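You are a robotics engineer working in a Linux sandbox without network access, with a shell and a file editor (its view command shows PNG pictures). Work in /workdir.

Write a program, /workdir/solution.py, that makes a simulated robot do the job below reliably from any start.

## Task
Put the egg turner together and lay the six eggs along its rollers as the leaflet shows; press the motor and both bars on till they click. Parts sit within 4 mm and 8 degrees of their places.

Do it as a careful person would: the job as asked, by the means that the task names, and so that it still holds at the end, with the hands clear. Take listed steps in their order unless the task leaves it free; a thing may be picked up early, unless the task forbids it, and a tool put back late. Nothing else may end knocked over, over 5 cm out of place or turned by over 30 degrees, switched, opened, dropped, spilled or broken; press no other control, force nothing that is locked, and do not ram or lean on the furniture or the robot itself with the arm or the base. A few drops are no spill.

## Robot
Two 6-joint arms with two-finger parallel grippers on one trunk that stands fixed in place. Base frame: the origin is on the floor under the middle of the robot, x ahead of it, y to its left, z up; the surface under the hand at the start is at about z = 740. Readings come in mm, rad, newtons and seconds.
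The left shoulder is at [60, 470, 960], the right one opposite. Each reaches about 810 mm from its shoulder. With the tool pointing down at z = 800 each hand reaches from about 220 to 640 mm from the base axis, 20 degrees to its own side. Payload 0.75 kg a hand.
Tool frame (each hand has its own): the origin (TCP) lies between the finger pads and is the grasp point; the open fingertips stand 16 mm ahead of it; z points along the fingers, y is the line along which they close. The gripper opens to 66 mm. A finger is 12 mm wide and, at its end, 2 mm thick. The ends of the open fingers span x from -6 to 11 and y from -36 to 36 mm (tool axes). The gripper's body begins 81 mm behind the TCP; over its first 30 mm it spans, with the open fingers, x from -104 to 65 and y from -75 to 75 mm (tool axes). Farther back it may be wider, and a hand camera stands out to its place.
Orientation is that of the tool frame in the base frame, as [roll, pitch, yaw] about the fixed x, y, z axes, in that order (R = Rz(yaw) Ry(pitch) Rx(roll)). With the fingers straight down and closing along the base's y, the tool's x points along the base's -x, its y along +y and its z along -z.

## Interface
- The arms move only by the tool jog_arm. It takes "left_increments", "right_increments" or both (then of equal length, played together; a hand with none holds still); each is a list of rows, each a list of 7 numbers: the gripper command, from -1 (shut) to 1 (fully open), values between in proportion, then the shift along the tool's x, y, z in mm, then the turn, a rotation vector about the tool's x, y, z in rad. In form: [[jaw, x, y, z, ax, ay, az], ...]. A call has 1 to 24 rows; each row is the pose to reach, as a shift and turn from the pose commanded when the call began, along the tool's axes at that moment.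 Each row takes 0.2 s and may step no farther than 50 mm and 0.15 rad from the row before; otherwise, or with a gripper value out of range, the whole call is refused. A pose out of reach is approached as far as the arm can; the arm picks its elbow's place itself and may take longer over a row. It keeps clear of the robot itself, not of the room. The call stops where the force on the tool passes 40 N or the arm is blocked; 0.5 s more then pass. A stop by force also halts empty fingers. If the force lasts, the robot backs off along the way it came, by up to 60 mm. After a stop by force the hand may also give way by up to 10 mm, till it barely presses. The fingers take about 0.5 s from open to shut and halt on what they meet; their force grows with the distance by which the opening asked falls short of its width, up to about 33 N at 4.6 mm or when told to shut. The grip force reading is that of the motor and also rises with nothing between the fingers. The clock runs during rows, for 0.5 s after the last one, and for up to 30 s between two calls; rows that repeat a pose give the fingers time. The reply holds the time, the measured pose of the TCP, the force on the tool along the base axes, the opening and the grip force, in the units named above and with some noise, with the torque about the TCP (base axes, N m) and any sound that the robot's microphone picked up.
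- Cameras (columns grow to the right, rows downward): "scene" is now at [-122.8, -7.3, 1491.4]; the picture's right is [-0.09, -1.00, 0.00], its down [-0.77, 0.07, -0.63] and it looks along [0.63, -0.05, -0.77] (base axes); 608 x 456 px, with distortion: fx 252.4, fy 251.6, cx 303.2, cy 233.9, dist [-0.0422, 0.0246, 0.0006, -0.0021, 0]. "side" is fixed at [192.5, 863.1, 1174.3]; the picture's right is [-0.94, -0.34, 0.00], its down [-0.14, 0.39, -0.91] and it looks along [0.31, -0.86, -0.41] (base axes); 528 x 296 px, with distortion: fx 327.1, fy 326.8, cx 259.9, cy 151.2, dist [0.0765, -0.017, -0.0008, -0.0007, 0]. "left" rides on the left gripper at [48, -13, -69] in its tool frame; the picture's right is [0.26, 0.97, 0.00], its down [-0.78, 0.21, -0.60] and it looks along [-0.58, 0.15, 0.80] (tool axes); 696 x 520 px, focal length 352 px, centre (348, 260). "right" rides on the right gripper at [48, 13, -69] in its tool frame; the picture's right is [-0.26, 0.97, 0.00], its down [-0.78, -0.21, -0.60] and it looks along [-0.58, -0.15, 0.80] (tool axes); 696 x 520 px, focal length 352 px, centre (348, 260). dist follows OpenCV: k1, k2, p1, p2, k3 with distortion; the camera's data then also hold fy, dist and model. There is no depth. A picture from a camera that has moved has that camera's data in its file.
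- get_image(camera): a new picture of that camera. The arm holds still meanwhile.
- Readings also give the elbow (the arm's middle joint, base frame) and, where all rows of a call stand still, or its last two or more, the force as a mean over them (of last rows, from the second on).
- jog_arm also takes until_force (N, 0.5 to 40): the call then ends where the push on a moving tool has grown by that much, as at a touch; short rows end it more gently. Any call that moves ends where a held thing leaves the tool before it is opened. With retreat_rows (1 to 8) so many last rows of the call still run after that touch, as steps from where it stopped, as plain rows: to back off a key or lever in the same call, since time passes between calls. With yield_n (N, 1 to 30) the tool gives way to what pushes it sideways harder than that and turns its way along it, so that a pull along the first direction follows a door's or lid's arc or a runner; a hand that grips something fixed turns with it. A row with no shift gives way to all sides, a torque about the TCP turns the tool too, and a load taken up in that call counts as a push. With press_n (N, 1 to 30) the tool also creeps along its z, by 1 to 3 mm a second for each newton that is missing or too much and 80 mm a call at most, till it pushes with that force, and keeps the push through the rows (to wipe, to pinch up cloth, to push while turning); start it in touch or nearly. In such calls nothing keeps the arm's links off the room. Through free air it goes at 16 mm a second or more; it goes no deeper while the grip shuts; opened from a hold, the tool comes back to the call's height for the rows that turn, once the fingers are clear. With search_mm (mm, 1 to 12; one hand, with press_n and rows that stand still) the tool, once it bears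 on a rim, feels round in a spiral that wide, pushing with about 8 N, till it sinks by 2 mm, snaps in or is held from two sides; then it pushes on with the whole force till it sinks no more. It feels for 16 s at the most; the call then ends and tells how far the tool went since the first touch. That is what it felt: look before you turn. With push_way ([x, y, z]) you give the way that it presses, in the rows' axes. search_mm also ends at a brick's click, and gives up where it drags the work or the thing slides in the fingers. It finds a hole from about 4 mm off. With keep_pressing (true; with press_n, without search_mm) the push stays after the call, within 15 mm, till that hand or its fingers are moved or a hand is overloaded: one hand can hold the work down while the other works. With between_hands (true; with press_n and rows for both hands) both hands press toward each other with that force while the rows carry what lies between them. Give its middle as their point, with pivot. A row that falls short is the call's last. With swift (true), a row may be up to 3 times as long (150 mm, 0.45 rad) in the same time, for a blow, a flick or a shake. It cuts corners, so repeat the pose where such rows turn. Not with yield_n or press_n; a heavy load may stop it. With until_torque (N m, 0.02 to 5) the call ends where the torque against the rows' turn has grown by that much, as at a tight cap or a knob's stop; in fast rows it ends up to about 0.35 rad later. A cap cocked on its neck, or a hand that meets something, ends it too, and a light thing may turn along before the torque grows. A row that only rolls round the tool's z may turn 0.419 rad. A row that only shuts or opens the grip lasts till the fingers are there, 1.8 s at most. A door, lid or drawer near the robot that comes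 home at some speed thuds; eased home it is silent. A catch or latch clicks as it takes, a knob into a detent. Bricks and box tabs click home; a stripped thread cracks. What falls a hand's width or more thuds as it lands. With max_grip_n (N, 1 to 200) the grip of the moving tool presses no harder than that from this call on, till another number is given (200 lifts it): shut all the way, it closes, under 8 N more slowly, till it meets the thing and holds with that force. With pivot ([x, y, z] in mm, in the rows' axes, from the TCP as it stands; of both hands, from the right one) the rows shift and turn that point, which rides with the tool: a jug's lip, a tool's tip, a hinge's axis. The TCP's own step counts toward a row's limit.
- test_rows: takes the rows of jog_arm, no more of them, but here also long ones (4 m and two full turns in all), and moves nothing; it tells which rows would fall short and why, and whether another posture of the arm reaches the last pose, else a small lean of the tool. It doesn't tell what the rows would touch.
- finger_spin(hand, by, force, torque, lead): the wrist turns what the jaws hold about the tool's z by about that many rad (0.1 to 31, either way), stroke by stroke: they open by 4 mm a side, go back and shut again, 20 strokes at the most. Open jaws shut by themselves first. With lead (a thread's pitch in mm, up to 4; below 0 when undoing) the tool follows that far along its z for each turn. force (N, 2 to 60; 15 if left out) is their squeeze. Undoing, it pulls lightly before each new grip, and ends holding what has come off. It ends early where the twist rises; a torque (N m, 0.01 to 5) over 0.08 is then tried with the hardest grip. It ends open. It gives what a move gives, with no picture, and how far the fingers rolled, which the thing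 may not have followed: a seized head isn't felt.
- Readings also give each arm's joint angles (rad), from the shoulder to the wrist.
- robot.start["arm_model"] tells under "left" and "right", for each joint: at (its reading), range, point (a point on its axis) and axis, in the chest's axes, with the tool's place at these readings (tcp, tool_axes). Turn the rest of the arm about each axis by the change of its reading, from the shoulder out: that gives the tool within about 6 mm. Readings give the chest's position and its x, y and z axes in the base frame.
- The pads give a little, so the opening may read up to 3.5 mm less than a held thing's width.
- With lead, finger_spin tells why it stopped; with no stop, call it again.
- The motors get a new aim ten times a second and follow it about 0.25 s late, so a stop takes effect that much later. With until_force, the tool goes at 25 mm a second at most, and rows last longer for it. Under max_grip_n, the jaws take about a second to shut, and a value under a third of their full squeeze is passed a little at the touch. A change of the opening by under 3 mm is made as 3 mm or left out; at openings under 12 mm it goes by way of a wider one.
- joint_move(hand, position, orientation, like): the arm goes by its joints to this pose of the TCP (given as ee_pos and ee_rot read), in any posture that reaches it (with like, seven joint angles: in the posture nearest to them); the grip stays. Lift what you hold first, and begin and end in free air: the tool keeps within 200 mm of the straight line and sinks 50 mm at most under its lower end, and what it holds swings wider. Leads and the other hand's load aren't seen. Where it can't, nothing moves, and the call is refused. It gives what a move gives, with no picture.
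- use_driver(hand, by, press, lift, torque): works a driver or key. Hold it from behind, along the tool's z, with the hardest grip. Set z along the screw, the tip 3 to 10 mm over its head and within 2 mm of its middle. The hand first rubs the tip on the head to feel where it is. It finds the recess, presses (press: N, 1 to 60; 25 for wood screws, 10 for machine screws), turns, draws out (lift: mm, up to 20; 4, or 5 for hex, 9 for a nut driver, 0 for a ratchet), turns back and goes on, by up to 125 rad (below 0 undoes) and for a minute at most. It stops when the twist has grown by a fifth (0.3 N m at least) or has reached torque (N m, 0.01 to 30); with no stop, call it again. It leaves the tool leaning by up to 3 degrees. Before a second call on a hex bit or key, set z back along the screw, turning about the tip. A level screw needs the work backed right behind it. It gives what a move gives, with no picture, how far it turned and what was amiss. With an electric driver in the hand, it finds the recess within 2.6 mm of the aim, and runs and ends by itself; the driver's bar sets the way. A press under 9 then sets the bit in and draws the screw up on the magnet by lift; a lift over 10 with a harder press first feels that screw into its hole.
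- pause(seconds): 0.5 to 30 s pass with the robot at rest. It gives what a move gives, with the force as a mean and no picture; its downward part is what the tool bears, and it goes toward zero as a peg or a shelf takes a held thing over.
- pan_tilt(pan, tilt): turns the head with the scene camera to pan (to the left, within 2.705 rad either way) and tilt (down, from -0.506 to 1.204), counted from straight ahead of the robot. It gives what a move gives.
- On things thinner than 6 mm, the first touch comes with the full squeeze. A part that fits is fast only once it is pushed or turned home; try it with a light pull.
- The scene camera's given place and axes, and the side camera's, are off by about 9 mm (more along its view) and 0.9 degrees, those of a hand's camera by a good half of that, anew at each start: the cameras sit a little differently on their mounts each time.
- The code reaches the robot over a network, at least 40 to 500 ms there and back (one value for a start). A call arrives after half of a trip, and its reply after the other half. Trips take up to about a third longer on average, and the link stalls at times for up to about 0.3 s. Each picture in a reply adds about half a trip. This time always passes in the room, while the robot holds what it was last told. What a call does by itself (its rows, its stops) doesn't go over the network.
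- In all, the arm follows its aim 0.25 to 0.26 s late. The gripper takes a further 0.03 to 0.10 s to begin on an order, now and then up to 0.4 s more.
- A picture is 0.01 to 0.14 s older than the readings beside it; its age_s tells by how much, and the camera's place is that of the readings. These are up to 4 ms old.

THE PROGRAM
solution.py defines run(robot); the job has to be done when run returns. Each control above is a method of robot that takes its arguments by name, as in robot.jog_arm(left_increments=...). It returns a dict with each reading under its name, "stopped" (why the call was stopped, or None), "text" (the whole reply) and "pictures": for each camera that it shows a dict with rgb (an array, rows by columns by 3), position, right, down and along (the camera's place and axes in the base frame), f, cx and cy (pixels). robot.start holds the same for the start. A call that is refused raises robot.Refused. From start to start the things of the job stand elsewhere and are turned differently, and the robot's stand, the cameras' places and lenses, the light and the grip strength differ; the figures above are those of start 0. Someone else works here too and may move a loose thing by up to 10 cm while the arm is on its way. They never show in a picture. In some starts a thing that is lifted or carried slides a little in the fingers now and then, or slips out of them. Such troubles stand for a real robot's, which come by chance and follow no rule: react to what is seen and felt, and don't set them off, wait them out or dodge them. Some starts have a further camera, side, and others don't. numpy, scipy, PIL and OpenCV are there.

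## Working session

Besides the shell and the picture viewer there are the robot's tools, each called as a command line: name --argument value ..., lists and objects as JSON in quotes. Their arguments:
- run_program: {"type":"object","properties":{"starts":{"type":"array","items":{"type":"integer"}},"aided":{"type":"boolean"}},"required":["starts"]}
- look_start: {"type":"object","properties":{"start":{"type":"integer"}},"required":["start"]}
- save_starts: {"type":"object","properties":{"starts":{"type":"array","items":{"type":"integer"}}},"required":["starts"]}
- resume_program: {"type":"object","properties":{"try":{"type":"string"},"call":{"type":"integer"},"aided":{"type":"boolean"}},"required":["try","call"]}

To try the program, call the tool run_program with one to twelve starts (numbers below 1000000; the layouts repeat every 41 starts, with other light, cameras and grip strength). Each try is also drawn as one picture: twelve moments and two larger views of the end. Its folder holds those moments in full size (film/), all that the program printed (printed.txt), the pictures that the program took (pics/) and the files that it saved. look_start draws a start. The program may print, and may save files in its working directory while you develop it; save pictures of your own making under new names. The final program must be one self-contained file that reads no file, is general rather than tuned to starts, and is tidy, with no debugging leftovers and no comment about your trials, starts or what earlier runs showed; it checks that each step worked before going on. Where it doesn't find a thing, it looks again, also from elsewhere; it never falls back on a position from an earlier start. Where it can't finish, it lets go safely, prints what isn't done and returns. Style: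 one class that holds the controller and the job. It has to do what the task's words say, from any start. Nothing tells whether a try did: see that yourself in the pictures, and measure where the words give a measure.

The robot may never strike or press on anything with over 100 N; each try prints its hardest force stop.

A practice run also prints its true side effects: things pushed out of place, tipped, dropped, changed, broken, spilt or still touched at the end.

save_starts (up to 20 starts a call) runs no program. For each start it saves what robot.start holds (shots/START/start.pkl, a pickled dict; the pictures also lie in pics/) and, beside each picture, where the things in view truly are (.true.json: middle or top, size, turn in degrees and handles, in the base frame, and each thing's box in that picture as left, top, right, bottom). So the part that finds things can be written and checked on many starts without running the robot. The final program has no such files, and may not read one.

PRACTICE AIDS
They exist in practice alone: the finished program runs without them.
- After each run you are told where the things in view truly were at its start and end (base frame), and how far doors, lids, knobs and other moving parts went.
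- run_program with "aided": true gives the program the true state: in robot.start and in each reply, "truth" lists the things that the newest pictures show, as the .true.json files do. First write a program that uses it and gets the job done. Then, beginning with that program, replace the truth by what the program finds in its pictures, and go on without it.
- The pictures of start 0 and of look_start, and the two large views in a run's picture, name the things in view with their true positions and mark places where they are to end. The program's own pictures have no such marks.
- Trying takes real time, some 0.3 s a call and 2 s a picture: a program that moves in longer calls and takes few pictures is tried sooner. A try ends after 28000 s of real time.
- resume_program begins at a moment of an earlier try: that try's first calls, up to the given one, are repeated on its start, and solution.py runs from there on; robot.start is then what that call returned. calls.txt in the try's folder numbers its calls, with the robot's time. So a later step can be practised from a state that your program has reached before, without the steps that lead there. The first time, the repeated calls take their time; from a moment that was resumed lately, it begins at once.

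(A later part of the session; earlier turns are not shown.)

```bash
cd /workdir && ls && wc -l src/*.py && cat src/f_kinds.py src/g_ground.py
```

```text
__pycache__
a.txt
b.txt
ba1.py
ba3.pkl
bk.py
bk2.py
build.py
cal1.pkl
cal1.py
cal2.py
cal3.py
cf.py
cf2.py
ck.py
ck2.py
cs.py
devhook.py
devlib.py
dk.py
dt.py
dv.py
e1.py
ed.py
eg.py
ev.py
exp1.py
exp2.py
fin.py
fing0.py
fing1.pkl
fing1.py
fing2.pkl
fing2.py
fing3.pkl
fing3.py
fm.py
fr1.pkl
fr1.py
fr2.pkl
fr2.py
fr2b.pkl
fr3.py
fr4.pkl
fr4.py
gb.py
geo.py
hb.py
hs.py
hs2.py
js1.py
js2.py
js3.py
js4.py
js5.py
kin.py
ld.py
lf.py
lg.sh
lg2.sh
lib.py
log.txt
md.py
mo.py
mo2.py
mont.py
ms.py
mv.py
nb.py
old
or2.py
or3.py
ortho.py
ov.py
pics
plot.py
pm1.py
pm2.py
pm3.py
pr.py
pt.py
pv.py
runs
rv.py
s1.pkl
s2.pkl
shots
show.py
sm.py
solution.py
src
st.py
start0
sv.py
sv2.py
sv3.py
t1.py
t10.py
t11.py
t12.py
t13.py
t14.py
t15.py
t16.py
t17.py
t18.py
t19.py
t2.py
t3.py
t4.py
t5.py
t6.py
t7.py
t8.py
t9.py
tf.py
th.py
tm.py
tp.py
truth.py
v
why.py
x_base.py
x_probe.py
x_short.py
   167 src/a_math.py
   122 src/b_shape.py
   137 src/c_vision.py
   147 src/d_models.py
    59 src/e_colour.py
   122 src/f_kinds.py
   289 src/g_ground.py
   188 src/h_plan.py
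   363 src/m_arm.py
   461 src/n_job.py
     4 src/z_run.py
  2059 total


# ---------------------------------------------------------------- the kinds of part and how to take them

def pitched(degrees):
    return spin(Y * np.radians(degrees))


def grips(point, closing, leans, depth, width, cost=0.0, lean_cost=0.0, pointing=-Z, rough=False):
    """Grasps whose fingertips reach depth beyond point, leaning about the closing line, with the camera either side.

    A rough grasp only serves to move a part to where it can be taken well.
    """
    found = []
    for lean, side in product(leans, (-1, 1)):
        ahead, across = spin(closing * np.radians(lean)) @ pointing, side * closing
        axes = np.c_[np.cross(across, ahead), across, ahead]
        found.append(Record(at=pose(point + ahead * depth - axes @ PAD, axes), width=width, rough=rough,
                            cost=cost + lean_cost * (lean / 30) ** 2))
    return found


def bar_grips(half_width):
    """Upright grasps, deep or shallow, and slanting ones for a bar that lies close before the robot's deck."""
    found = [grasp for y in (0, -20, 20, -40, 40, -56, 56) for lean in range(-40, 41, 10) for grasp in grips(
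        np.array([0, y, 4.5 + abs(lean) / 12]), X, [lean], 0, 2 * half_width, (y / 35) ** 2, 0.2)]
    for y, (height, cost) in product((0, -30, 30), ((7, 1.5), (9, 4))):
        found += grips(np.array([0, y, height]), X, [0], 0, 2 * half_width, (y / 35) ** 2 + cost)
    for y, rise in product((0, -30, 30), (1.5, 2.3, 3, 3.6)):
        slant = spin(Y * np.arctan2(rise, half_width))
        found += grips(np.array([0, y, 3.2 + 1.5 * rise]), slant @ X, [0], 0, 2 * np.hypot(half_width, rise),
                       (y / 35) ** 2 + rise ** 2 / 3, pointing=slant @ -Z, rough=True)
    return found


def kind(name, model, colour, seats, grasps, rests, engage, most_drop, **options):
    """Rests are the poses in which a part lies on the table. It meets its seat from engage mm above it."""
    defaults = dict(round=False, flip=None, force=200, clicks=False, least_drop=0.5, leeway=4, lean=0.02, askew=0.12, stable=1,
                    noise=0.07, yaw_step=30, middle=np.zeros(3), body=model, long=False,
                    asides=((0, 0), (0, 0), (0, 1.2), (0, -1.2), (1.2, 0), (-1.2, 0), (0, 2.2), (0, -2.2)))
    own = Record(name=name, model=model, colour=colour, seats=seats, grasps=grasps, rests=rests, engage=engage,
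                 most_drop=most_drop, **{**defaults, **options})
    rolls = [pose(axes=spin(X * roll)) for roll in np.radians(np.arange(0, 360, 7.5) if own.round else [0])]
    own.turns = np.array(rolls + ([own.flip @ roll for roll in rolls] if own.flip is not None else []))
    own.skin = np.concatenate([points[::len(points) // 90 + 1] for points in (
        outline(own.body, Y * 1e4)[0], outline(own.body, Z * 1e4)[0], own.body.corners)])
    return own


HALF_TURN = pose(axes=spin(Z * np.pi))
IDLER = kind(
    "idler gear", shape(rod(-13, 13, 4), rod(-5.5, 5.5, 15.25)), "red", body=shape(rod(-13, 13, 4), rod(-5.5, 5.5, 13.4)),
    seats=[pose((GEAR_LINE, y, AXLE_HEIGHT)) for y in SLOTS[1::2]],
    grasps=grips(np.zeros(3), X, [0], -6, 11) + grips(np.zeros(3), X, [0], -9, 11, 0.8)
    + grips(np.zeros(3), Y, range(-50, 51, 10), 2.5, 27, 0.8, 0.1)
    + [grasp for skew, depth, width, cost in ((25, 6, 26, 8), (50, 6, 26, 8), (75, 6, 26, 8), (10, 0, 26, 14), (35, 0, 26, 16),
                                              (75, -8, 14, 12), (58, -7, 18, 18))
       for grasp in grips(np.zeros(3), spin(Z * np.radians(skew)) @ Y, range(10, 180, 20), depth, width, cost, rough=True)],
    rests=[pose(Z * 13.4), pose(Z * 12.4, pitched(49))], engage=23, most_drop=13, round=True, flip=HALF_TURN, yaw_step=20,
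    lean=0.12, noise=0.2)
ROLLER = kind(
    "roller", build_roller(), "white",
    seats=[pose((GEAR_LINE - 76.1, y, AXLE_HEIGHT)) for y in SLOTS[::2]],
    grasps=[grasp for x, leans in ((10, [0]), (-26, [0]), (18, [-15, 15]), (-34, [-15, 15]), (25, [-30, 30]),
                                   (-41, [-30, 30]), (38, [0]), (-54, [0]))
            for grasp in grips(X * x, Y, leans, 5, 28, (x / 45) ** 2, 0.3)] + grips(X * 76.1, X, [0], -6, 11, 8, rough=True),
    rests=[pose(Z * 18), pose(Z * AXLE_HEIGHT)], engage=24, most_drop=8, round=True, yaw_step=5, lean=0.06, askew=0.044)
MOTOR = kind(
    "motor", build_motor(), "black",
    seats=[pose((91.8, MOTOR_SLOT, FLOOR))],
    grasps=[grasp for lean in (-50, -45, *range(-40, 41, 10), 45, 50)
            for grasp in grips(np.array([lean / 8, 0, 29 + abs(lean) / 8]), Y, [lean], 4, 44, 0, 0.2)
            + grips(np.array([lean / 5, 0, 37]), Y, [lean], 4, 44, 1.5, 0.2)
            + grips(np.array([0, -lean / 5, 35 + abs(lean) / 25]), X, [lean], 2, 34, 0.8, 0.2)],
    rests=[pose()], engage=29, most_drop=2, clicks=True, yaw_step=20, middle=Z * 33)
GEAR_BAR, FRONT_BAR = (kind(
    name, build_bar(half_width, pegs), colour,
    seats=[pose(np.mean(pegs, 0))],
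    grasps=bar_grips(half_width),
    rests=[pose()], engage=12, most_drop=2, flip=HALF_TURN, clicks=True, yaw_step=4, middle=Z * 10, long=True, leeway=5.5,
    askew=0.048, asides=((0, 0), (0, 1.8), (0, -1.8), (0, 0), (0, 3.4), (0, -3.4), (1.2, 0), (-1.2, 0), (0, 5), (0, -5)))
    for name, half_width, pegs, colour in (("wide bar", 15, FAR_PEGS, "green"), ("narrow bar", 8.1, NEAR_PEGS, "blue")))
THERMOMETER = kind(
    "thermometer", build_thermometer(), "white",
    seats=[upright(*TUBE, 35.6)],
    grasps=grips(X * 6, Y, range(0, 181, 10), 3.5, 40, pointing=-X) + grips(X * 6, X, [0], -9, 12, 10, rough=True),
    rests=[upright(0, 0, 25), pose(Z * 20), pose(Z * 12, pitched(90)), pose(Z * 16.8, pitched(-33))], stable=2,
    engage=26, most_drop=14, round=True, middle=X * 6, leeway=10, lean=0.1, askew=0.3, noise=0.2)
EGG = kind(
    "egg", build_egg(), "shell",
    seats=[pose((x, y, 47)) for x in (7.3, -58.4) for y in SLOTS[1::2]],
    grasps=grips(X * -3, Y, range(-50, 51, 10), 4, 40, 0, 0.3) + grips(X * -3, Y, range(-50, 51, 10), 2.2, 40, 1, 0.3)
    + grips(np.zeros(3), X, [0], 4, 53, 1, rough=True)
    + [grasp for skew in np.radians([20, 45, 68, 79, 101, 112, 135, 160]) for grasp in grips(
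        np.zeros(3), spin(Z * skew) @ Y, [-45, 45], 5.5, 40 + 13 * np.sin(skew) ** 2, 4 + 4 * np.sin(2 * skew) ** 2, rough=True)],
    rests=[pose(Z * 19.8)], engage=14, most_drop=3.5, round=True, force=9, least_drop=1)
KINDS = (IDLER, ROLLER, MOTOR, GEAR_BAR, FRONT_BAR, THERMOMETER, EGG)
FRAME_KIND = kind("frame", FRAME, "yellow", [], [], [pose()], 0, 0, yaw_step=5, middle=Z * FLOOR)
HOLDERS_KIND = kind("holders", HOLDERS, "wood", [], [], [pose()], 0, 0, yaw_step=360, middle=Z * FLOOR)


def upturned(own, at):
    """Of the poses that a round part shows alike, the one whose z is nearest to up."""
    return pose(at[:3, 3], along(at[:3, 0], Z if abs(at[2, 0]) < 0.95 else -X)) if own.round else at


def misfit(own, at, goal):
    """The step from a part's pose to the nearest pose that looks like the goal."""
    steps = [offset(at, end) for end in ([goal] if own.flip is None else [goal, goal @ own.flip])]
    if own.round:
        ways = [goal[:3, 0]] if own.flip is None else [goal[:3, 0], -goal[:3, 0]]
        steps = [np.r_[steps[0][:3], unit(np.cross(at[:3, 0], way)) * np.arccos(np.clip(at[:3, 0] @ way, -1, 1))] for way in ways]
    return min(steps, key=lambda step: np.linalg.norm(step[3:]))


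def seat_of(own, at, frame):
    """The number of the seat in which a part lies, if any. One that clicks may still stand proud of it."""
    for k, seat in enumerate(own.seats):
        step = misfit(own, at, frame @ seat)
        if np.linalg.norm(step[:2]) < 3.2 and -(7 if own.clicks else 4) < step[2] < 4 and np.linalg.norm(step[3:]) < own.askew:
            return k
    return None


# ---------------------------------------------------------------- the table seen from above

CORNER, EXTENT = np.array([120.0, -950.0]), (800, 1900)
CELL = 2.0
CELLS = np.mgrid[:EXTENT[0]:CELL, :EXTENT[1]:CELL].transpose(1, 2, 0) + CORNER
DECK = np.array([177.5, 838.0])  # the front edge and top of the robot's own deck, as the arms keep clear of it


def footprint(model, at, size=CELLS.shape[:2], corner=CORNER):
    mask = np.zeros(size, np.uint8)
    for hull in model.hulls:
        polygon = cv2.convexHull(((apply(at, hull)[:, :2] - corner) / CELL)[:, ::-1].astype(np.float32))
        cv2.fillConvexPoly(mask, np.round(polygon * 8).astype(np.int32), 1, shift=3)
    return mask


def disc(radius):
    return cv2.getStructuringElement(cv2.MORPH_ELLIPSE if radius < 12 else cv2.MORPH_RECT, (2 * radius + 1,) * 2)


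def mosaic(views, colour, height):
    """How much each place on a level plane shows a colour, in the views that look down on it most steeply."""
    places = np.dstack([CELLS, np.full(CELLS.shape[:2], height)]).astype(np.float32)
    total, weights = 0, 0.004
    for view in views:
        ahead = apply(inverse(view.camera).astype(np.float32), places)
        spots = pixels(ahead)
        steep = (view.camera[2, 3] - height) / np.linalg.norm(ahead, axis=2)
        weight = (sample(view.blocked, spots) == 0) * steep ** 8
        total, weights = total + weight * sample(colour_map(view, colour), spots), weights + weight
    return (total / weights).astype(np.float32)


def tall_things(views, beyond):
    """The height of what stands at the back of the table: the leaning leaflet and the basket."""
    heights = np.zeros(CELLS.shape[:2], np.float32)
    for colour, blur, slope, top, bulge in (("white", 1, 1.9, 330, 0), ("wood", 3, 100, 135, 2)):
        mask = ((cv2.GaussianBlur(mosaic(views, colour, TABLE), (0, 0), blur) > 0.5 / blur ** 0.7)
                & (CELLS[..., 0] > beyond)).astype(np.uint8)
        closed = cv2.morphologyEx(mask, cv2.MORPH_CLOSE, disc(2))
        outlines = cv2.findContours(closed, cv2.RETR_EXTERNAL, cv2.CHAIN_APPROX_SIMPLE)[0]
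        solid = cv2.morphologyEx(cv2.drawContours(mask * 0, outlines, -1, 1, -1), cv2.MORPH_OPEN, disc(12))
        for outer in cv2.findContours(solid, cv2.RETR_EXTERNAL, cv2.CHAIN_APPROX_SIMPLE)[0]:
            if cv2.contourArea(outer) > 2500:
                body = cv2.dilate(cv2.fillConvexPoly(mask * 0, cv2.convexHull(outer), 1), disc(bulge))
                heights = np.maximum(heights, np.minimum(body.cumsum(0) * CELL * slope, top) * body.any(0))
    return heights.astype(np.float32)


def top_of(model, at):
    """The upper side of a shape on a millimetre grid: (slices, heights) for each of its pieces."""
    back = inverse(at)
    for hull, faces in zip(model.hulls, model.solids.faces):
        corners = apply(at, hull)[:, :2] - CORNER
        low, high = np.maximum(corners.min(0).astype(int), 0), np.minimum(corners.max(0).astype(int) + 2, EXTENT)
        if (high > low).all():
            faces = faces[faces[:, 3] > -999] @ back
            places = np.mgrid[low[0]:high[0], low[1]:high[1]].transpose(1, 2, 0) + CORNER
            rises = np.where(np.abs(faces[:, 2]) < 1e-4, 1e-4, faces[:, 2])
            levels = -(places @ faces[:, :2].T + faces[:, 3] - 0.05) / rises
            top, bottom = levels[..., rises > 0].min(2), levels[..., rises < 0].max(2)
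            yield np.s_[low[0]:high[0], low[1]:high[1]], np.where(top >= bottom, top, 0)


def ground_of(tall, things, *without):
    """The height of everything on the table; what is above it can be reached straight down."""
    heights = np.full(EXTENT, TABLE, np.float32)
    for thing in (thing for thing in things if thing not in without):
        if thing.drawn is None or thing.drawn[0] is not thing.at:
            thing.drawn = thing.at, list(top_of(thing.kind.model, thing.at))
        for cells, top in thing.drawn[1]:
            heights[cells] = np.maximum(heights[cells], top)
    return Record(tall=tall, heights=heights, grown={})


def under(ground, places, margin):
    """The highest ground within a margin of each place, or within three times that for tall things, which overhang."""
    if margin not in ground.grown:
        tall = cv2.dilate(ground.tall, disc(round(3 * margin / CELL))) + np.float32(TABLE)
        ground.grown[margin] = np.maximum(cv2.dilate(ground.heights, disc(margin)),
                                          cv2.resize(tall, EXTENT[::-1], interpolation=cv2.INTER_NEAREST))
    cells = np.clip((places[..., :2] - CORNER + 0.5).astype(int), 0, np.array(EXTENT) - 1)
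    return ground.grown[margin][cells[..., 0], cells[..., 1]]


def spread_out(poses, points):
    return points @ poses[:, :3, :3].transpose(0, 2, 1) + poses[:, None, :3, 3]


def lift(ground, poses, points, margin, air=0.0, deck=(0, 0)):
    """How far each pose must rise for its points to pass by air over all within margin of them, and over the deck."""
    places = spread_out(poses, points)
    foot = np.abs(np.abs(places[..., 1]) - SHOULDER["left"][1]) < 70  # each arm's foot stands out from the deck
    tops = np.maximum(under(ground, places, margin) + air, (places[..., 0] < deck[0] + 10 * foot) * (deck[1] + 55 * foot))
    return (tops - places[..., 2]).max(1)


# ---------------------------------------------------------------- finding things

SURE, LIKELY = 0.36, 0.12  # how well colour and edges together must bear out a find


def thing_of(own, at):
    return Record(kind=own, at=at, drawn=None, seat=None, pressed=False, tried=np.zeros(len(own.grasps)))


def best_views(views, own, at, most=3):
    """The views that show the most of a thing, and the most steeply."""
    points = apply(at, own.model.corners[::max(1, len(own.model.corners) // 60)])

    def worth(view):
        ahead = apply(inverse(view.camera), points)
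        free = (sample(view.blocked, pixels(ahead)) == 0) & (ahead[:, 2] > 10)
        return free.mean() ** 2 * unit(view.camera[:3, 3] - at[:3, 3])[2] ** 3

    ranked = sorted(((worth(view), k) for k, view in enumerate(views)), reverse=True)
    return [views[k] for value, k in ranked if value > 0.25 * ranked[0][0] and views[k].arm is views[ranked[0][1]].arm][:most]


def near(things, own, at):
    """The shapes and poses of the things that may hide parts of this one."""
    size = np.linalg.norm(own.model.corners, axis=1).max()
    return [(other.kind.model, other.at) for other in things
            if distance(other.kind.model.solids, apply(inverse(other.at), at[None, :3, 3]), size + 30)[0] < size + 25]


def merit(own, result):
    """A fit's score, less what it loses for sinking into the table or for showing too little."""
    sunk = TABLE - 6 - apply(result.at, own.model.corners)[:, 2].min()
    return result.score * min(1, result.count / 20) - max(sunk, 0) / 25


def identify(own, guesses, views, others):
    """Fit a part from each of several guessed poses, and keep the best."""
    loose = (8, 8, 5, 0.02, 0.04, 0.3)
    scale = min(350 / np.linalg.norm(views[0].camera[:3, 3] - guesses[0][:3, 3]), 2.5)
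    results = []
    for guess in guesses:
        axes = along(guess[:3, 0] * [1, 1, 0] + 1e-6 * X)
        rough = fit(own.model, guess, views[:1], loose, (int(9 * scale), int(4 * scale)), others, own.colour, axes)
        for start, reaches in ((rough.at, (4, 3)), (guess, (int(6 * scale), 4, 3))):
            results.append((fit(own.model, start, views[:1], loose, reaches, others, axes=axes, prior=guess), guess, axes))
    results.sort(key=lambda entry: -merit(own, entry[0]))
    loose = (10, 10, 7, 0.03, 0.06, 0.4)
    finer = []
    for result, guess, axes in results[:5]:
        finer.append(fit(own.model, result.at, views, loose, (6, 3, 3), others, axes=axes, prior=guess))
        finer[-1].score = (merit(own, finer[-1]) + merit(own, result)) / 2
    return max(finer, key=lambda result: result.score)


def refit(own, at, views, others, slack, turns, axes=np.eye(3)):
    """Fit a thing that lies within about slack mm, and turns rad about the axes, of a pose."""
    away = np.linalg.norm(views[-1].camera[:3, 3] - apply(at, own.middle))
    reach = int(np.clip(1.5 * np.max(slack) * FOCAL / away, 6, 30))
    loose = (*np.broadcast_to(slack, 3), *turns)
    rough = fit(own.model, at, views[-1:], loose, (reach, reach // 2), others, own.colour, axes)
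    tries = ((at, (reach, reach // 2 + 1, 4, 3)), (at, (5, 3, 3)), (rough.at, (6, 3, 3)))
    return max((fit(own.model, start, views, loose, reaches, others, axes=axes, prior=at) for start, reaches in tries),
               key=lambda result: result.score)


def refit_part(own, at, views, others, slack):
    level = along(at[:3, 0] * [1, 1, 0] + 1e-6 * X)
    standing = abs(at[2, 0]) > 0.95
    return refit(own, at, views, others, slack, (own.lean if standing else 0.01, own.lean, 0.15), level)


def settled(own, at):
    """The pose with the tilt of the most alike of the ways in which a part rests."""
    rest = min(own.rests, key=lambda rest: abs(np.arcsin(rest[2, 0]) - np.arcsin(np.clip(at[2, 0], -1, 1))))
    return pose(at[:3, 3], along(at[:3, 0] * [1, 1, 0] + 1e-6 * X) @ rest[:3, :3])


def true_axis(own, at, views, others):
    """One picture does not tell how an egg is pitched, but each gives a plane that holds its axis."""
    planes = 0.003 * (np.eye(3) - np.outer(at[:3, 0], at[:3, 0]))
    for view in views:
        seen = refit(own, at, [view], others, 4, (0.01, 0.2, 0.2), upturned(own, at)[:3, :3])
        if seen.score > 0.7 and seen.count > 25:
            normal = unit(np.cross(seen.at[:3, 3] - view.camera[:3, 3], seen.at[:3, 0]))
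            planes = planes + np.outer(normal, normal)
    axis = np.linalg.eigh(planes)[1][:, 0]
    return pose(at[:3, 3], along(axis * np.sign(axis @ at[:3, 0])))


def pointed(at, views, others):
    """Of an egg's pose and that pose turned end for end, the one that its outlines follow closely."""
    def sharpness(guess):
        results = [fit(EGG.model, guess, [view], (4, 4, 4, 0.001, 0.01, 0.01), (8, 4, 3, 3), others,
                       axes=upturned(EGG, guess)[:3, :3]) for view in views]
        return sum(result.sharp * result.count for result in results)

    return upturned(EGG, max((at, at @ HALF_TURN), key=sharpness))


def by_teeth(at, view):
    """Where a gear shows its face, its teeth tell its pose better than a smooth outline does."""
    if abs(unit(view.camera[:3, 3] - at[:3, 3]) @ at[:3, 0]) < 0.45:
        return at
    best = max((fit(TOOTHED_GEAR, at @ pose(axes=spin(X * turn)), [view], (3, 3, 3, 0.15, 0.15, 0.15), (6, 4, 3, 3))
                for turn in np.radians([-6.75, -2.25, 2.25, 6.75])), key=lambda result: result.sharp)
    return best.at if best.score > 0.7 else at


def fills(own, at, view, alike):
    """Whether a part's colour shows within its outline at a pose, and nowhere just outside it but on parts alike."""
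    seen = inverse(view.camera) @ at
    scale, inside = FOCAL / max(seen[2, 3], 40), silhouette(own.model, seen)
    coloured = (colour_map(view, own.colour) > 0.5) & (view.blocked == 0)
    for other in alike:
        coloured &= silhouette(own.model, inverse(view.camera) @ other, int(3 * scale)) == 0
    away = cv2.distanceTransform(1 - inside, cv2.DIST_L2, 3) / scale
    return ((coloured & (inside > 0)).sum() > 0.1 * inside.sum()
            and (coloured & (away > 1) & (away < 10)).sum() < 13 * scale ** 2)


def ends_of(own, at):
    half, top = own.model.corners[:, 1:].max(0)
    return apply(at, np.array([(0, half, top), (0, -half, top)]))


def shows_ends(own, at, view):
    """Whether a picture tells where a bar lies along its length: by both its ends, or by one that is seen steeply."""
    ends = ends_of(own, at)
    ahead = apply(inverse(view.camera), ends)
    shown = (sample(view.blocked, pixels(ahead)) == 0) & (ahead[:, 2] > 10)
    return shown.all() or (shown & (unit(view.camera[:3, 3] - ends)[:, 2] > 0.85)).any()


def slid_along(own, at, view):
    """How far a bar lies from a pose along its length, where its colour plainly ends elsewhere."""
    half_width, half, top = own.model.corners.max(0)
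    places, shifts = np.arange(-half - 30, half + 30, 0.5), np.arange(-25, 25.1, 0.5)
    lines = np.array([[(x * half_width, y, z) for y in places] for x in (-0.7, 0.7) for z in (0, top)])
    ahead = apply(inverse(view.camera) @ at, lines)
    spots = pixels(ahead)
    shown = ((sample(view.blocked, spots) == 0) & (ahead[..., 2] > 10)).all(0)
    coloured = sample(colour_map(view, own.colour), spots).reshape(2, 2, -1).min(1).max(0)
    votes = (2 * coloured - 1) * shown * np.linalg.norm(np.gradient(spots[1], axis=0), axis=1)
    gains = (np.abs(places - shifts[:, None]) < half) @ votes - 9 * (shifts != 0) - 0.2 * np.abs(shifts)
    return shifts[gains.argmax()] if gains.max() > 0 else 0


def lying(own):
    """All the ways in which a part may lie, with its middle over the origin."""
    yaws = np.radians(np.arange(0, 360, own.yaw_step))
    poses = [pose(axes=spin(Z * yaw)) @ rest for rest in own.rests
             for yaw in (yaws[:1] if own.round and abs(rest[2, 0]) > 0.99 else
                         yaws[yaws < np.pi] if own.flip is not None and abs(rest[2, 0]) < 0.01 else yaws)]
    return [shifted(at, apply(at, own.middle) * [-1, -1, 0] + Z * TABLE) for at in poses]


def search(own, wanted, views, things, allowed, least=SURE):
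    """Find up to wanted parts of a kind: by their outline in the mosaic of their colour, then by their edges."""
    poses = lying(own)
    heights = [apply(at, own.middle)[2] for at in poses]
    mosaics = {height: mosaic(views, own.colour, height + 3) for height in set(np.round(heights))}
    half = int(np.linalg.norm(own.model.corners, axis=1).max() / CELL) + 8
    taken = sum((footprint(thing.kind.model, thing.at) for thing in things if thing.kind.seats), np.zeros(allowed.shape)) > 0
    scores = []
    for at, height in zip(poses, np.round(heights)):
        inside = footprint(own.model, at, (2 * half + 1,) * 2, -half * CELL)
        ring = cv2.dilate(inside, disc(5)) - cv2.dilate(inside, disc(1))
        score = cv2.filter2D(mosaics[height] * ~taken, -1, inside / inside.sum() - ring / ring.sum())
        scores.append(np.clip(score * 250, 0, 255).astype(np.uint8))
    scores = np.array(scores)
    peaks, found = scores.max(0) * allowed, {}
    for _ in range(wanted + 9):
        row, column = np.unravel_index(peaks.argmax(), peaks.shape)
        if sum(worth > SURE for worth in found.values()) == wanted or peaks[row, column] < 250 * least:
            break
        low = np.maximum([row - 5, column - 5], 0)
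        window = scores[:, low[0]:row + 6, low[1]:column + 6]
        tops = window.max((1, 2))
        guesses = [shifted(poses[k], [*CELLS[tuple(low + np.unravel_index(window[k].argmax(), window[k].shape))], 0])
                   for k in np.argsort(-tops.astype(int))[:8 if half > 40 else 28] if tops[k] > 0.6 * tops.max()]
        seeing = best_views(views, own, guesses[0])
        result = identify(own, guesses, seeing, near([*things, *found], own, guesses[0])) if seeing else None
        at = guesses[0]
        if result and result.score ** 2 * peaks[row, column] > 250 * least:
            ray = seeing[0].camera[:3, 3] - result.at[:3, 3]
            sunk = max(TABLE - apply(result.at, own.body.corners)[:, 2].min(), 0) if own.seats else 0
            at = upturned(own, shifted(result.at, ray * sunk / ray[2]))
            found[thing_of(own, at)] = result.score ** 2 * peaks[row, column] / 250
        peaks[cv2.dilate(footprint(own.model, at), disc(7)) > 0] = 0
    return sorted(found, key=found.get, reverse=True)[:wanted]
```

```bash
cd /workdir && cat src/n_job.py | head -420
```

```text
    # ------------------------------------------------------------ keeping track of things

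    def parts(self, own):
        return [thing for thing in self.things if thing.kind is own]

    def others(self, thing):
        return near([other for other in self.things if other is not thing], thing.kind, thing.at)

    def set_frame(self, at):
        """Move the frame, and all that is seated in it."""
        frame = self.things[0]
        at = pose((*at[:2, 3], TABLE), along(at[:3, 0] * [1, 1, 0]))
        change = at @ inverse(frame.at)
        for thing in self.things:
            if thing.seat is not None:
                thing.at = change @ thing.at
        frame.at = self.frame = at

    def see_frame(self, view, slack=6):
        """Check on the frame. Returns False only where enough of it should show and it is not there."""
        others = self.others(self.things[0])
        close = fit(FRAME, self.frame, [view], (0.5, 0.5, 0.4, 0.001, 0.001, 0.002), (5, 3, 3), others)
        if close.count > 100 and close.score < 0.85:
            moved = refit(FRAME_KIND, self.frame, [view], others, (slack, slack, 0.1), (0.001, 0.001, slack / 300))
            if moved.count > 100 and moved.score > max(close.score + 0.14, 0.75):
                self.set_frame(moved.at)
                return True
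        if close.score > 0.7:
            self.set_frame(nudged(self.frame, offset(self.frame, close.at) * close.count / (close.count + 400)))
        return close.score > 0.5 or close.count < 200

    def see_part(self, thing, views, slack):
        """Refit a part. Its depth and tilt in a picture are least certain, so prefer a pose in which it would rest."""
        own, before, others = thing.kind, thing.at, self.others(thing)
        free = refit_part(own, before, views, others, slack)
        seen = free.count >= 20 and (free.score > 0.6 or own is IDLER and fills(own, free.at, views[-1], ()))
        if seen:
            at = upturned(own, free.at)
            ray = views[-1].camera[:3, 3] - at[:3, 3]
            for rest in self.resting(thing, at):
                start = pose(at[:3, 3] + ray * (rest[2, 3] - at[2, 3]) / max(ray[2], 50), rest[:3, :3])
                result = fit(own.model, start, views, (3, 3, 0.3, 0.003, 0.003, 0.1), (5, 3, 3), others)
                if result.score > free.score - own.noise:
                    at = upturned(own, result.at)
                    break
            if own.long:
                lengthwise = free.at if shows_ends(own, at, views[-1]) else before
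                at = shifted(at, at[:3, 1] * (at[:3, 1] @ (lengthwise - at)[:3, 3]))
                at = shifted(at, at[:3, 1] * slid_along(own, at, views[-1]))
            thing.at, thing.seat = at, seat_of(own, at, self.frame)
        return self.see_idler_seat(thing, before, views[-1]) or seen if own is IDLER else seen

    def see_idler_seat(self, thing, near_to, view):
        """A gear's teeth give edges everywhere, so tell by its colour whether it lies in a seat."""
        alike = [other.at for other in self.parts(IDLER) if other is not thing]
        for k, seat in enumerate(IDLER.seats):
            if np.linalg.norm((self.frame @ seat - near_to)[:3, 3]) < 14 and fills(IDLER, self.frame @ seat, view, alike):
                thing.at, thing.seat = thing.at if thing.seat == k else self.frame @ seat, k
                return True
        thing.seat = None
        return False

    def resting(self, thing, at):
        """The poses near a given one in which a part would be borne by a seat, or by what is under it."""
        own, poses = thing.kind, []
        tilts = [at] if own is EGG else [settled(own, at), at]
        for seat in own.seats:
            if np.linalg.norm((self.frame @ seat - at)[:3, 3]) < 9:
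                poses += [shifted(tilts[0], Z * (self.frame @ seat - at)[2, 3])]
        ground = self.ground(thing)
        for tilt in tilts:
            shaken = np.array([shifted(tilt, (x, y, 0)) for x, y in product((-2, -1, 0, 1, 2), repeat=2)])
            rise = lift(ground, shaken, own.skin, 0).min()
            if abs(rise) < 7:
                poses.append(shifted(tilt, Z * rise))
        return poses

    def recognise(self, thing, view):
        """Make sure, from close by, which way round a part lies."""
        own, middle = thing.kind, apply(thing.at, thing.kind.middle)
        guesses = [thing.at, pose(middle) @ HALF_TURN @ pose(-middle) @ thing.at]
        if len(lying(own)) < 30:
            poses = np.array([shifted(at, middle * [1, 1, 0]) for at in lying(own)])
            rises = lift(self.ground(thing), poses, own.skin, 0)
            guesses += [shifted(at, Z * rise) for at, rise in zip(poses, rises) if rise < 15]
        others = self.others(thing)
        rival, known = identify(own, guesses, [view], others), refit_part(own, thing.at, [view], others, 6)
        if rival.score > max(merit(own, known) + 0.03, 0.6):
            thing.at = upturned(own, rival.at)
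        return self.see_part(thing, [view], 6)

    def see_around(self, thing, view):
        """Bring what lies round a part up to date."""
        def within(other, reach):
            points = apply(inverse(other.at) @ thing.at, thing.kind.skin[::9])
            return distance(other.kind.model.solids, points, reach).min() < reach

        if within(self.things[0], 50):
            self.see_frame(view)
        for other in self.things[2:]:
            if other is not thing and other.seat is None and within(other, 35):
                self.see_part(other, [view], 4)

    def see_held(self, arm, view):
        """Refit what a hand holds; it can slide between the pads and turn about their closing line."""
        held, tool = arm.held, self.tool(arm)
        own, before, pad = held.thing.kind, held.thing.at, pose(PAD - Z * 4)
        result = refit(own, before, [view], (), (3, 0.5, 2), (0.01, 0.01, 0.01), tool[:3, :3])
        slides = product([0] if own.long else (0, -6, 6), (0, 6), (0, -0.15, 0.15, -0.3, 0.3))
        for x, z, turn in [(0, 0, 0)] if result.score > 0.8 else slides:
            start = tool @ pad @ screw(np.array([x, 0, z, 0, turn, 0])) @ inverse(pad) @ held.at
            other = fit(own.model, start, [view], (4, 0.5, 4, 0.02, 0.1, 0.02), (16, 8, 4, 3), axes=tool[:3, :3])
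            if other.count >= 20 and other.score > result.score + (0.2 if own is EGG else own.noise):
                result = other
        if result.score > 0.55 or own is IDLER:
            at = by_teeth(result.at, view) if own is IDLER else result.at
            if own.long:  # a bar's end shows at too flat an angle for more than a comparison with the first look
                slid = at[:3, 1] @ (at - before)[:3, 3]
                held.bias = slid if held.bias is None else held.bias
                at = shifted(at, -at[:3, 1] * (held.bias if abs(slid - held.bias) > 3 else slid))
                at = shifted(at, at[:3, 1] * slid_along(own, at, view))
            held.thing.at, held.at = at, inverse(tool) @ at

    def see_egg(self, thing, views):
        """Tell from two pictures how an egg is pitched and which end is the pointed one."""
        others = self.others(thing)
        thing.at = pointed(true_axis(EGG, thing.at, views, others), views, others)
        thing.seat = seat_of(EGG, thing.at, self.frame)

    def look_across(self, arm, thing, view):
        """Take a second picture of a part, from the side of its length that tells the most."""
        across = np.arctan2(thing.at[1, 0], thing.at[0, 0]) + np.pi / 2
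        tools = [self.vantage(arm, thing.at[:3, 3], 190, leaning(0.5, toward, toward + np.pi + aside))
                 for toward in (across, across + np.pi) for aside in (-1.2, 0, 1.2)]

        def shown(tool):
            rays = [unit(thing.at[:3, 3] - camera[:3, 3]) for camera in (view.camera, tool @ arm.mount)]
            return abs(np.cross(*rays) @ thing.at[:3, 0]) - 0.1 * strain(arm, tool)

        self.go(arm, max(tools, key=shown))
        return self.look(arm)

    def inspect(self):
        """Look at the frame from both sides and check all that has been laid into it and is not yet held in."""
        closed = any(thing.seat is not None for thing in self.parts(GEAR_BAR))
        laid = [thing for thing in self.things if thing.seat is not None and not thing.pressed
                and not (closed and thing.kind in (IDLER, ROLLER))]
        views = []
        for arm in self.arms:
            self.set_jaws(arm, FULL_OPENING)
            self.go(arm, self.vantage(arm, apply(self.frame, Z * 30), 270, leaning(0.35, -arm.side * 1.5, arm.side * 1.6)))
            views.append(self.look(arm))
            if not self.see_frame(views[-1], 12):
                return False
        for thing in laid:
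            before = thing.at, thing.seat
            for view in views:
                thing.at, thing.seat = before
                if self.see_part(thing, [view], 3) and thing.seat is not None:
                    break
            else:
                thing.seat = None
            if thing.kind is EGG and thing.seat is not None:
                self.see_egg(thing, views)
        return True

    def overview(self, ahead=35, away=370):
        """Pictures that look down on the whole table, each time from other places."""
        aside, views = 28 * (self.overviews % 3), []
        self.overviews += 1
        spots = [self.frame[:3, 3] + [ahead, y - aside, 0] for y in range(-480, 620, 84)]
        for arm in self.arms:
            self.set_jaws(arm, FULL_OPENING)
            for spot in sorted((spot for spot in spots if arm.side * spot[1] > -70), key=lambda spot: arm.side * spot[1]):
                self.go(arm, self.vantage(arm, spot, away, leaning(0.25, arm.side * np.pi / 2, arm.side * np.pi / 2)))
                views.append(self.look(arm))
                views[-1].table = table_colour(views[-1])
            arm.table = np.median([view.table for view in views if view.arm is arm], 0)
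        return views

    def allowed(self):
        """The places on the table where a part may lie."""
        x, y = self.things[1].at[:2, 3]
        return (cv2.dilate(self.tall, disc(4)) == 0) & (CELLS[..., 0] > x + TABLE_EDGE - 12) & (np.abs(CELLS[..., 1] - y) < 680)

    def find_parts(self, views):
        """Find every part that is not yet seated, looking again from elsewhere for any that does not show."""
        self.things = self.things[:2] + [thing for thing in self.things[2:] if thing.seat is not None]
        for elsewhere, least in ((None, SURE), ((-50, 320), SURE), ((110, 320), LIKELY)):
            missing = [own for own in (GEAR_BAR, FRONT_BAR, ROLLER, EGG, IDLER, MOTOR, THERMOMETER)
                       if len(self.parts(own)) < len(own.seats)]
            views = views + self.overview(*elsewhere) if elsewhere and missing else views
            for own in missing:
                self.things += search(own, len(own.seats) - len(self.parts(own)), views, self.things, self.allowed(), least)

    def survey(self):
        """Find everything anew that may have moved."""
        if not self.inspect():
            for found in search(FRAME_KIND, 1, self.overview(), [], self.allowed(), LIKELY):
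                self.set_frame(found.at)
            if not self.inspect():
                raise Lost("the frame is not to be seen")
        self.find_parts(self.overview())

    # ------------------------------------------------------------ taking and setting down

    def draw_up(self, arm, by):
        now = self.tool(arm)
        self.glide(arm, self.above(arm, now, now[2, 3] + by), speed=8)

    def look_from(self, arm, tool):
        """Take a picture with the open hand at a pose, or as far above it as keeps it well clear."""
        self.go(arm, shifted(tool, Z * max(headroom(self.ground(), arm, tool[None], FULL_OPENING, 8, 8)[0] + 20, 0)))
        return self.look(arm)

    def size_up(self, move):
        """Look at a part from above, and plan its move anew by what shows."""
        arm, thing, own, tool = move.arm, move.thing, move.thing.kind, move.pick.tool
        self.set_jaws(arm, FULL_OPENING)
        level = leaning(0, 0, np.arctan2(tool[1, 0], tool[0, 0]))
        view = self.look_from(arm, self.vantage(arm, thing.at[:3, 3] + 70 * level[:, 0], 290, level) if own.long
                              else tool @ pose(Z * -55))
        self.see_around(thing, view)
        if not self.recognise(thing, view):
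            raise Lost(f"the {own.name} is not where it was")
        if own is EGG:
            self.see_egg(thing, [view, self.look_across(arm, thing, view)])
        if own.long:
            over_ends = [self.vantage(arm, end, 125, level, TABLE) for end in ends_of(own, thing.at)]
            nearest = min(over_ends, key=lambda at: strain(arm, at) + np.linalg.norm((at - tool)[:3, 3]) / 50)
            self.see_part(thing, [self.look_from(arm, nearest)], 4)
        ground = self.ground(thing)
        goal = move.goal if move.seat is None else self.frame @ own.seats[move.seat]
        places = places_of(own, goal, ground, [arm], move.seat)
        return view, best_move(thing, picks_of(own, thing.at, ground, [arm]), places, goal, move.seat)

    def pick(self, planned):
        """Take a part. Returns False where a close look shows that the move has to be planned anew."""
        arm, thing, own, seat = planned.arm, planned.thing, planned.thing.kind, planned.thing.seat
        first, move = self.size_up(planned)
        if move.cost > min(FEASIBLE, planned.cost + 2 * EASY) or thing.seat not in (None, seat):
            return False
        thing.tried[move.grasp] = 2 * thing.tried[move.grasp] + 2
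        grip, before = inverse(thing.at) @ move.pick.tool, thing.at
        low = ground_of(0 * self.tall, self.things)
        lifts = [headroom(low, arm, move.pick.tool[None], gap, 4, 4)[0] for gap in (0, 20, 40)]
        clear = max(rise for rise in lifts if rise < lifts[0] + 40)
        if headroom(self.ground(), arm, move.pick.tool[None], FULL_OPENING, 4, 4)[0] > clear + 7:
            self.set_jaws(arm, move.pick.opening)
        self.swing(arm, shifted(move.pick.tool, Z * (clear + 9)), 0)
        same_way = np.linalg.norm(offset(planned.pick.tool, move.pick.tool)[3:]) < 0.5 and not own.long
        if not self.see_part(thing, [first] * bool(same_way) + [self.look(arm)], 2):
            raise Lost(f"the {own.name} is not where it was")
        tool = nudged(before, misfit(own, before, thing.at)) @ grip
        if np.isnan(joints_for(arm, np.array([tool, shifted(tool, Z * (clear + 10))]))).any():
            return False
        self.set_jaws(arm, move.pick.opening)
        for _ in range(2):
            self.line_up(arm, shifted(tool, Z * clear), PAD[None], 1.0)
            if self.lower(arm, tool) < 3:
                break
        else:
            raise Trouble(f"the fingers met something beside the {own.name}")
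        miss = offset(np.eye(4), inverse(tool) @ self.tool(arm)) * [1, 0, 1, 0, 1, 0]
        self.set_jaws(arm, 0, own.force)
        grasp = own.grasps[move.grasp]
        if not -(0.65 * grasp.width if grasp.rough else 4.5) < arm.opening - grasp.width < 2.5:
            self.set_jaws(arm, move.pick.opening)
            raise Trouble(f"the {own.name} is not in the fingers")
        arm.held = Record(thing=thing, at=inverse(grip @ screw(miss)), width=arm.opening, origin=thing.at, bias=None)
        thing.seat = None
        if own.long:
            self.see_held(arm, self.look(arm))
        self.draw_up(arm, own.engage + 15)
        return True

    def ways_down(self, arm, goal, ground, seat=None):
        """How to have the tool so that what it holds is at a goal."""
        own, grasp = arm.held.thing.kind, Record(at=inverse(arm.held.at), width=arm.held.width)
        return approaches(own, goal, arm, ground, [grasp], drops_of(own, seat))[0]

    def way_down(self, arm, goal, seat):
        way = self.ways_down(arm, goal, self.ground(), seat)
        if way.cost > FEASIBLE:
            raise Trouble(f"the {arm.held.thing.kind.name} cannot be set down as it is held")
        return way

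    def take_aim(self, arm, at_frame):
        """Check on what a hand holds, and on the frame if that is where it goes."""
        self.check_grip(arm)
        view = self.look(arm)
        self.see_held(arm, view)
        if at_frame and not (self.see_frame(view) or self.see_frame(view, 15)):
            raise Lost("the frame is not where it was")

    def check_grip(self, arm):
        if arm.held and arm.opening < arm.held.width / 2:
            thing, arm.held = arm.held.thing, None
            self.things.remove(thing)
            raise Lost(f"the {thing.kind.name} slipped out of the fingers")

    def place(self, arm, goal, seat=None):
        """Set down what a hand holds. Where it lands on a rim, lift it, look, and try a little to the side."""
        thing, own, at_frame = arm.held.thing, arm.held.thing.kind, seat is not None
        spot = own.seats[seat] if at_frame else inverse(self.frame) @ goal
        for attempt, aside in enumerate(own.asides):
            if attempt % 3 == 0:
                way = self.way_down(arm, self.frame @ spot, seat)
                self.go(arm, shifted(way.tool, Z * (own.engage + (90 if attempt else 35))))
                self.take_aim(arm, at_frame)
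            way = self.way_down(arm, self.frame @ spot, seat)
            self.swing(arm, shifted(way.tool, Z * (own.engage + 9)), 0)
            self.take_aim(arm, at_frame)
            at = way.tool @ arm.held.at
            tool = nudged(at, misfit(own, at, self.frame @ shifted(spot, (*aside, 0)))) @ inverse(arm.held.at)
            self.line_up(arm, shifted(tool, Z * (own.engage + 1)), apply(arm.held.at, own.skin), 0.7)
            self.sounds = ""
            leeway = min(own.leeway, own.engage - 6 - way.lift) if at_frame else 8
            if self.lower(arm, shifted(tool, Z * way.lift)) < leeway:
                break
            self.glide(arm, shifted(tool, Z * (own.engage + 9)), speed=8)
        else:
            raise Trouble(f"the {own.name} does not go into its place")
        self.check_grip(arm)
        self.set_jaws(arm, way.opening)
        arm.held, thing.at = None, upturned(own, self.frame @ spot)
        thing.pressed = own.clicks and at_frame and self.clicked()
        self.draw_up(arm, 60 - way.lift)
        if headroom(self.ground(), arm, self.tool(arm)[None], FULL_OPENING, 4, 4)[0] < 0:
            self.set_jaws(arm, FULL_OPENING)
        view = self.look(arm)
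        if at_frame:
            self.see_frame(view)
        if not (self.see_part(thing, [view], 4) and (thing.seat is not None) == at_frame or self.recognise(thing, view)):
            raise Lost(f"the {own.name} did not stay where it was put")

    def put_aside(self, arm):
        """Set down what a hand holds on a free spot, or else where it came from."""
        ground = self.ground()
        spots = [*free_spots(arm.held.thing, ground, self.things[1].at, [{arm: 0}]), Record(at=arm.held.origin, cost=4)]
        self.place(arm, min(spots, key=lambda spot: spot.cost + self.ways_down(arm, spot.at, ground).cost).at)

    def clicked(self):
        return "snap" in self.sounds or "click" in self.sounds

    def push_down(self, thing, point):
        """Push on a point of a part with the shut fingertips, harder and harder. Returns whether it clicked."""
        spot = apply(thing.at, point)
        tools = ATTITUDES.copy()
        tools[:, :3, 3] = spot - tools[:, :3, :3] @ PAD
        costs = [wobble(arm, tools) + (np.arccos(-tools[:, 2, 2]) / 0.4) ** 2
                 + 10 * np.maximum(headroom(self.ground(), arm, tools, 0, 2, 8) - 4, 0) for arm in self.arms]
        side, k = np.unravel_index(np.argmin(costs), np.shape(costs))
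        arm = self.arms[side]
        self.set_jaws(arm, FULL_OPENING)
        self.go(arm, shifted(tools[k], Z * 35))
        if not self.see_frame(self.look(arm)):
            raise Lost("the frame is not where it was")
        tool = shifted(tools[k], apply(thing.at, point) - spot)
        self.set_jaws(arm, 0)
        self.line_up(arm, shifted(tool, Z * 4), PAD[None], 1.5)
        self.sounds = ""
        self.lower(arm, tool)
        start, rates = arm.command, jacobian(arm.hand, arm.read + arm.zero)[2]
        for force in range(4, 45, 4):
            if self.clicked() or not self.play(arm, [start - rates * force / STIFFNESS] * 2):
                break
        if not arm.astray:
            self.play(arm, [start])
        self.draw_up(arm, 50)
        return self.clicked()

    def press(self, thing):
        """Press a part home: in its middle, and if it does not click there, toward its ends and in the middle again."""
        half, top = thing.kind.model.corners[:, 1:].max(0)
        for share in (0, 0.6, -0.6, 0):
            if self.push_down(thing, np.array([0, share * half, top])):
                break
            if not self.inspect():
                raise Lost("the frame is not where it was")
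            if thing.seat is None:
                raise Trouble(f"the {thing.kind.name} is not in its place")
        else:
            self.doubts.append(f"the {thing.kind.name} is in its place and was pressed hard, but no click was heard")
        thing.pressed = True

    # ------------------------------------------------------------ the job

    def filled(self, own):
        return {thing.seat for thing in self.parts(own) if thing.seat is not None and (thing.pressed or not own.clicks)}

    def undone(self):
        """The kinds of part that are not all in place, in the leaflet's order."""
        return [own for own in KINDS if len(self.filled(own)) < len(own.seats)]

    def advance(self, own):
        """Do the next thing for a kind of part, and check the frame once the kind is complete."""
        proud = [thing for thing in self.parts(own) if own.clicks and thing.seat is not None]
        if proud:
            self.press(proud[0])
        else:
            move = fetch_early(self.things, self.tall, self.arms) or plan(own, self.things, self.tall, self.arms)
            if move is None:
                raise Lost(f"no {own.name} is seen that can be reached")
            if self.pick(move):
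                self.place(move.arm, move.goal, move.seat)
        if own not in self.undone() and not self.inspect():
            raise Lost("the frame is not where it was")

    def free_hands(self):
        """Get both hands clear of the work and empty."""
        for arm in self.arms:
            self.rise(arm, CLEAR_HEIGHT)
            self.check_grip(arm)
            if arm.held:
                self.put_aside(arm)

    def let_go(self, arm):
        """Lower whatever a hand still holds onto what is under it, and take the hand away."""
```

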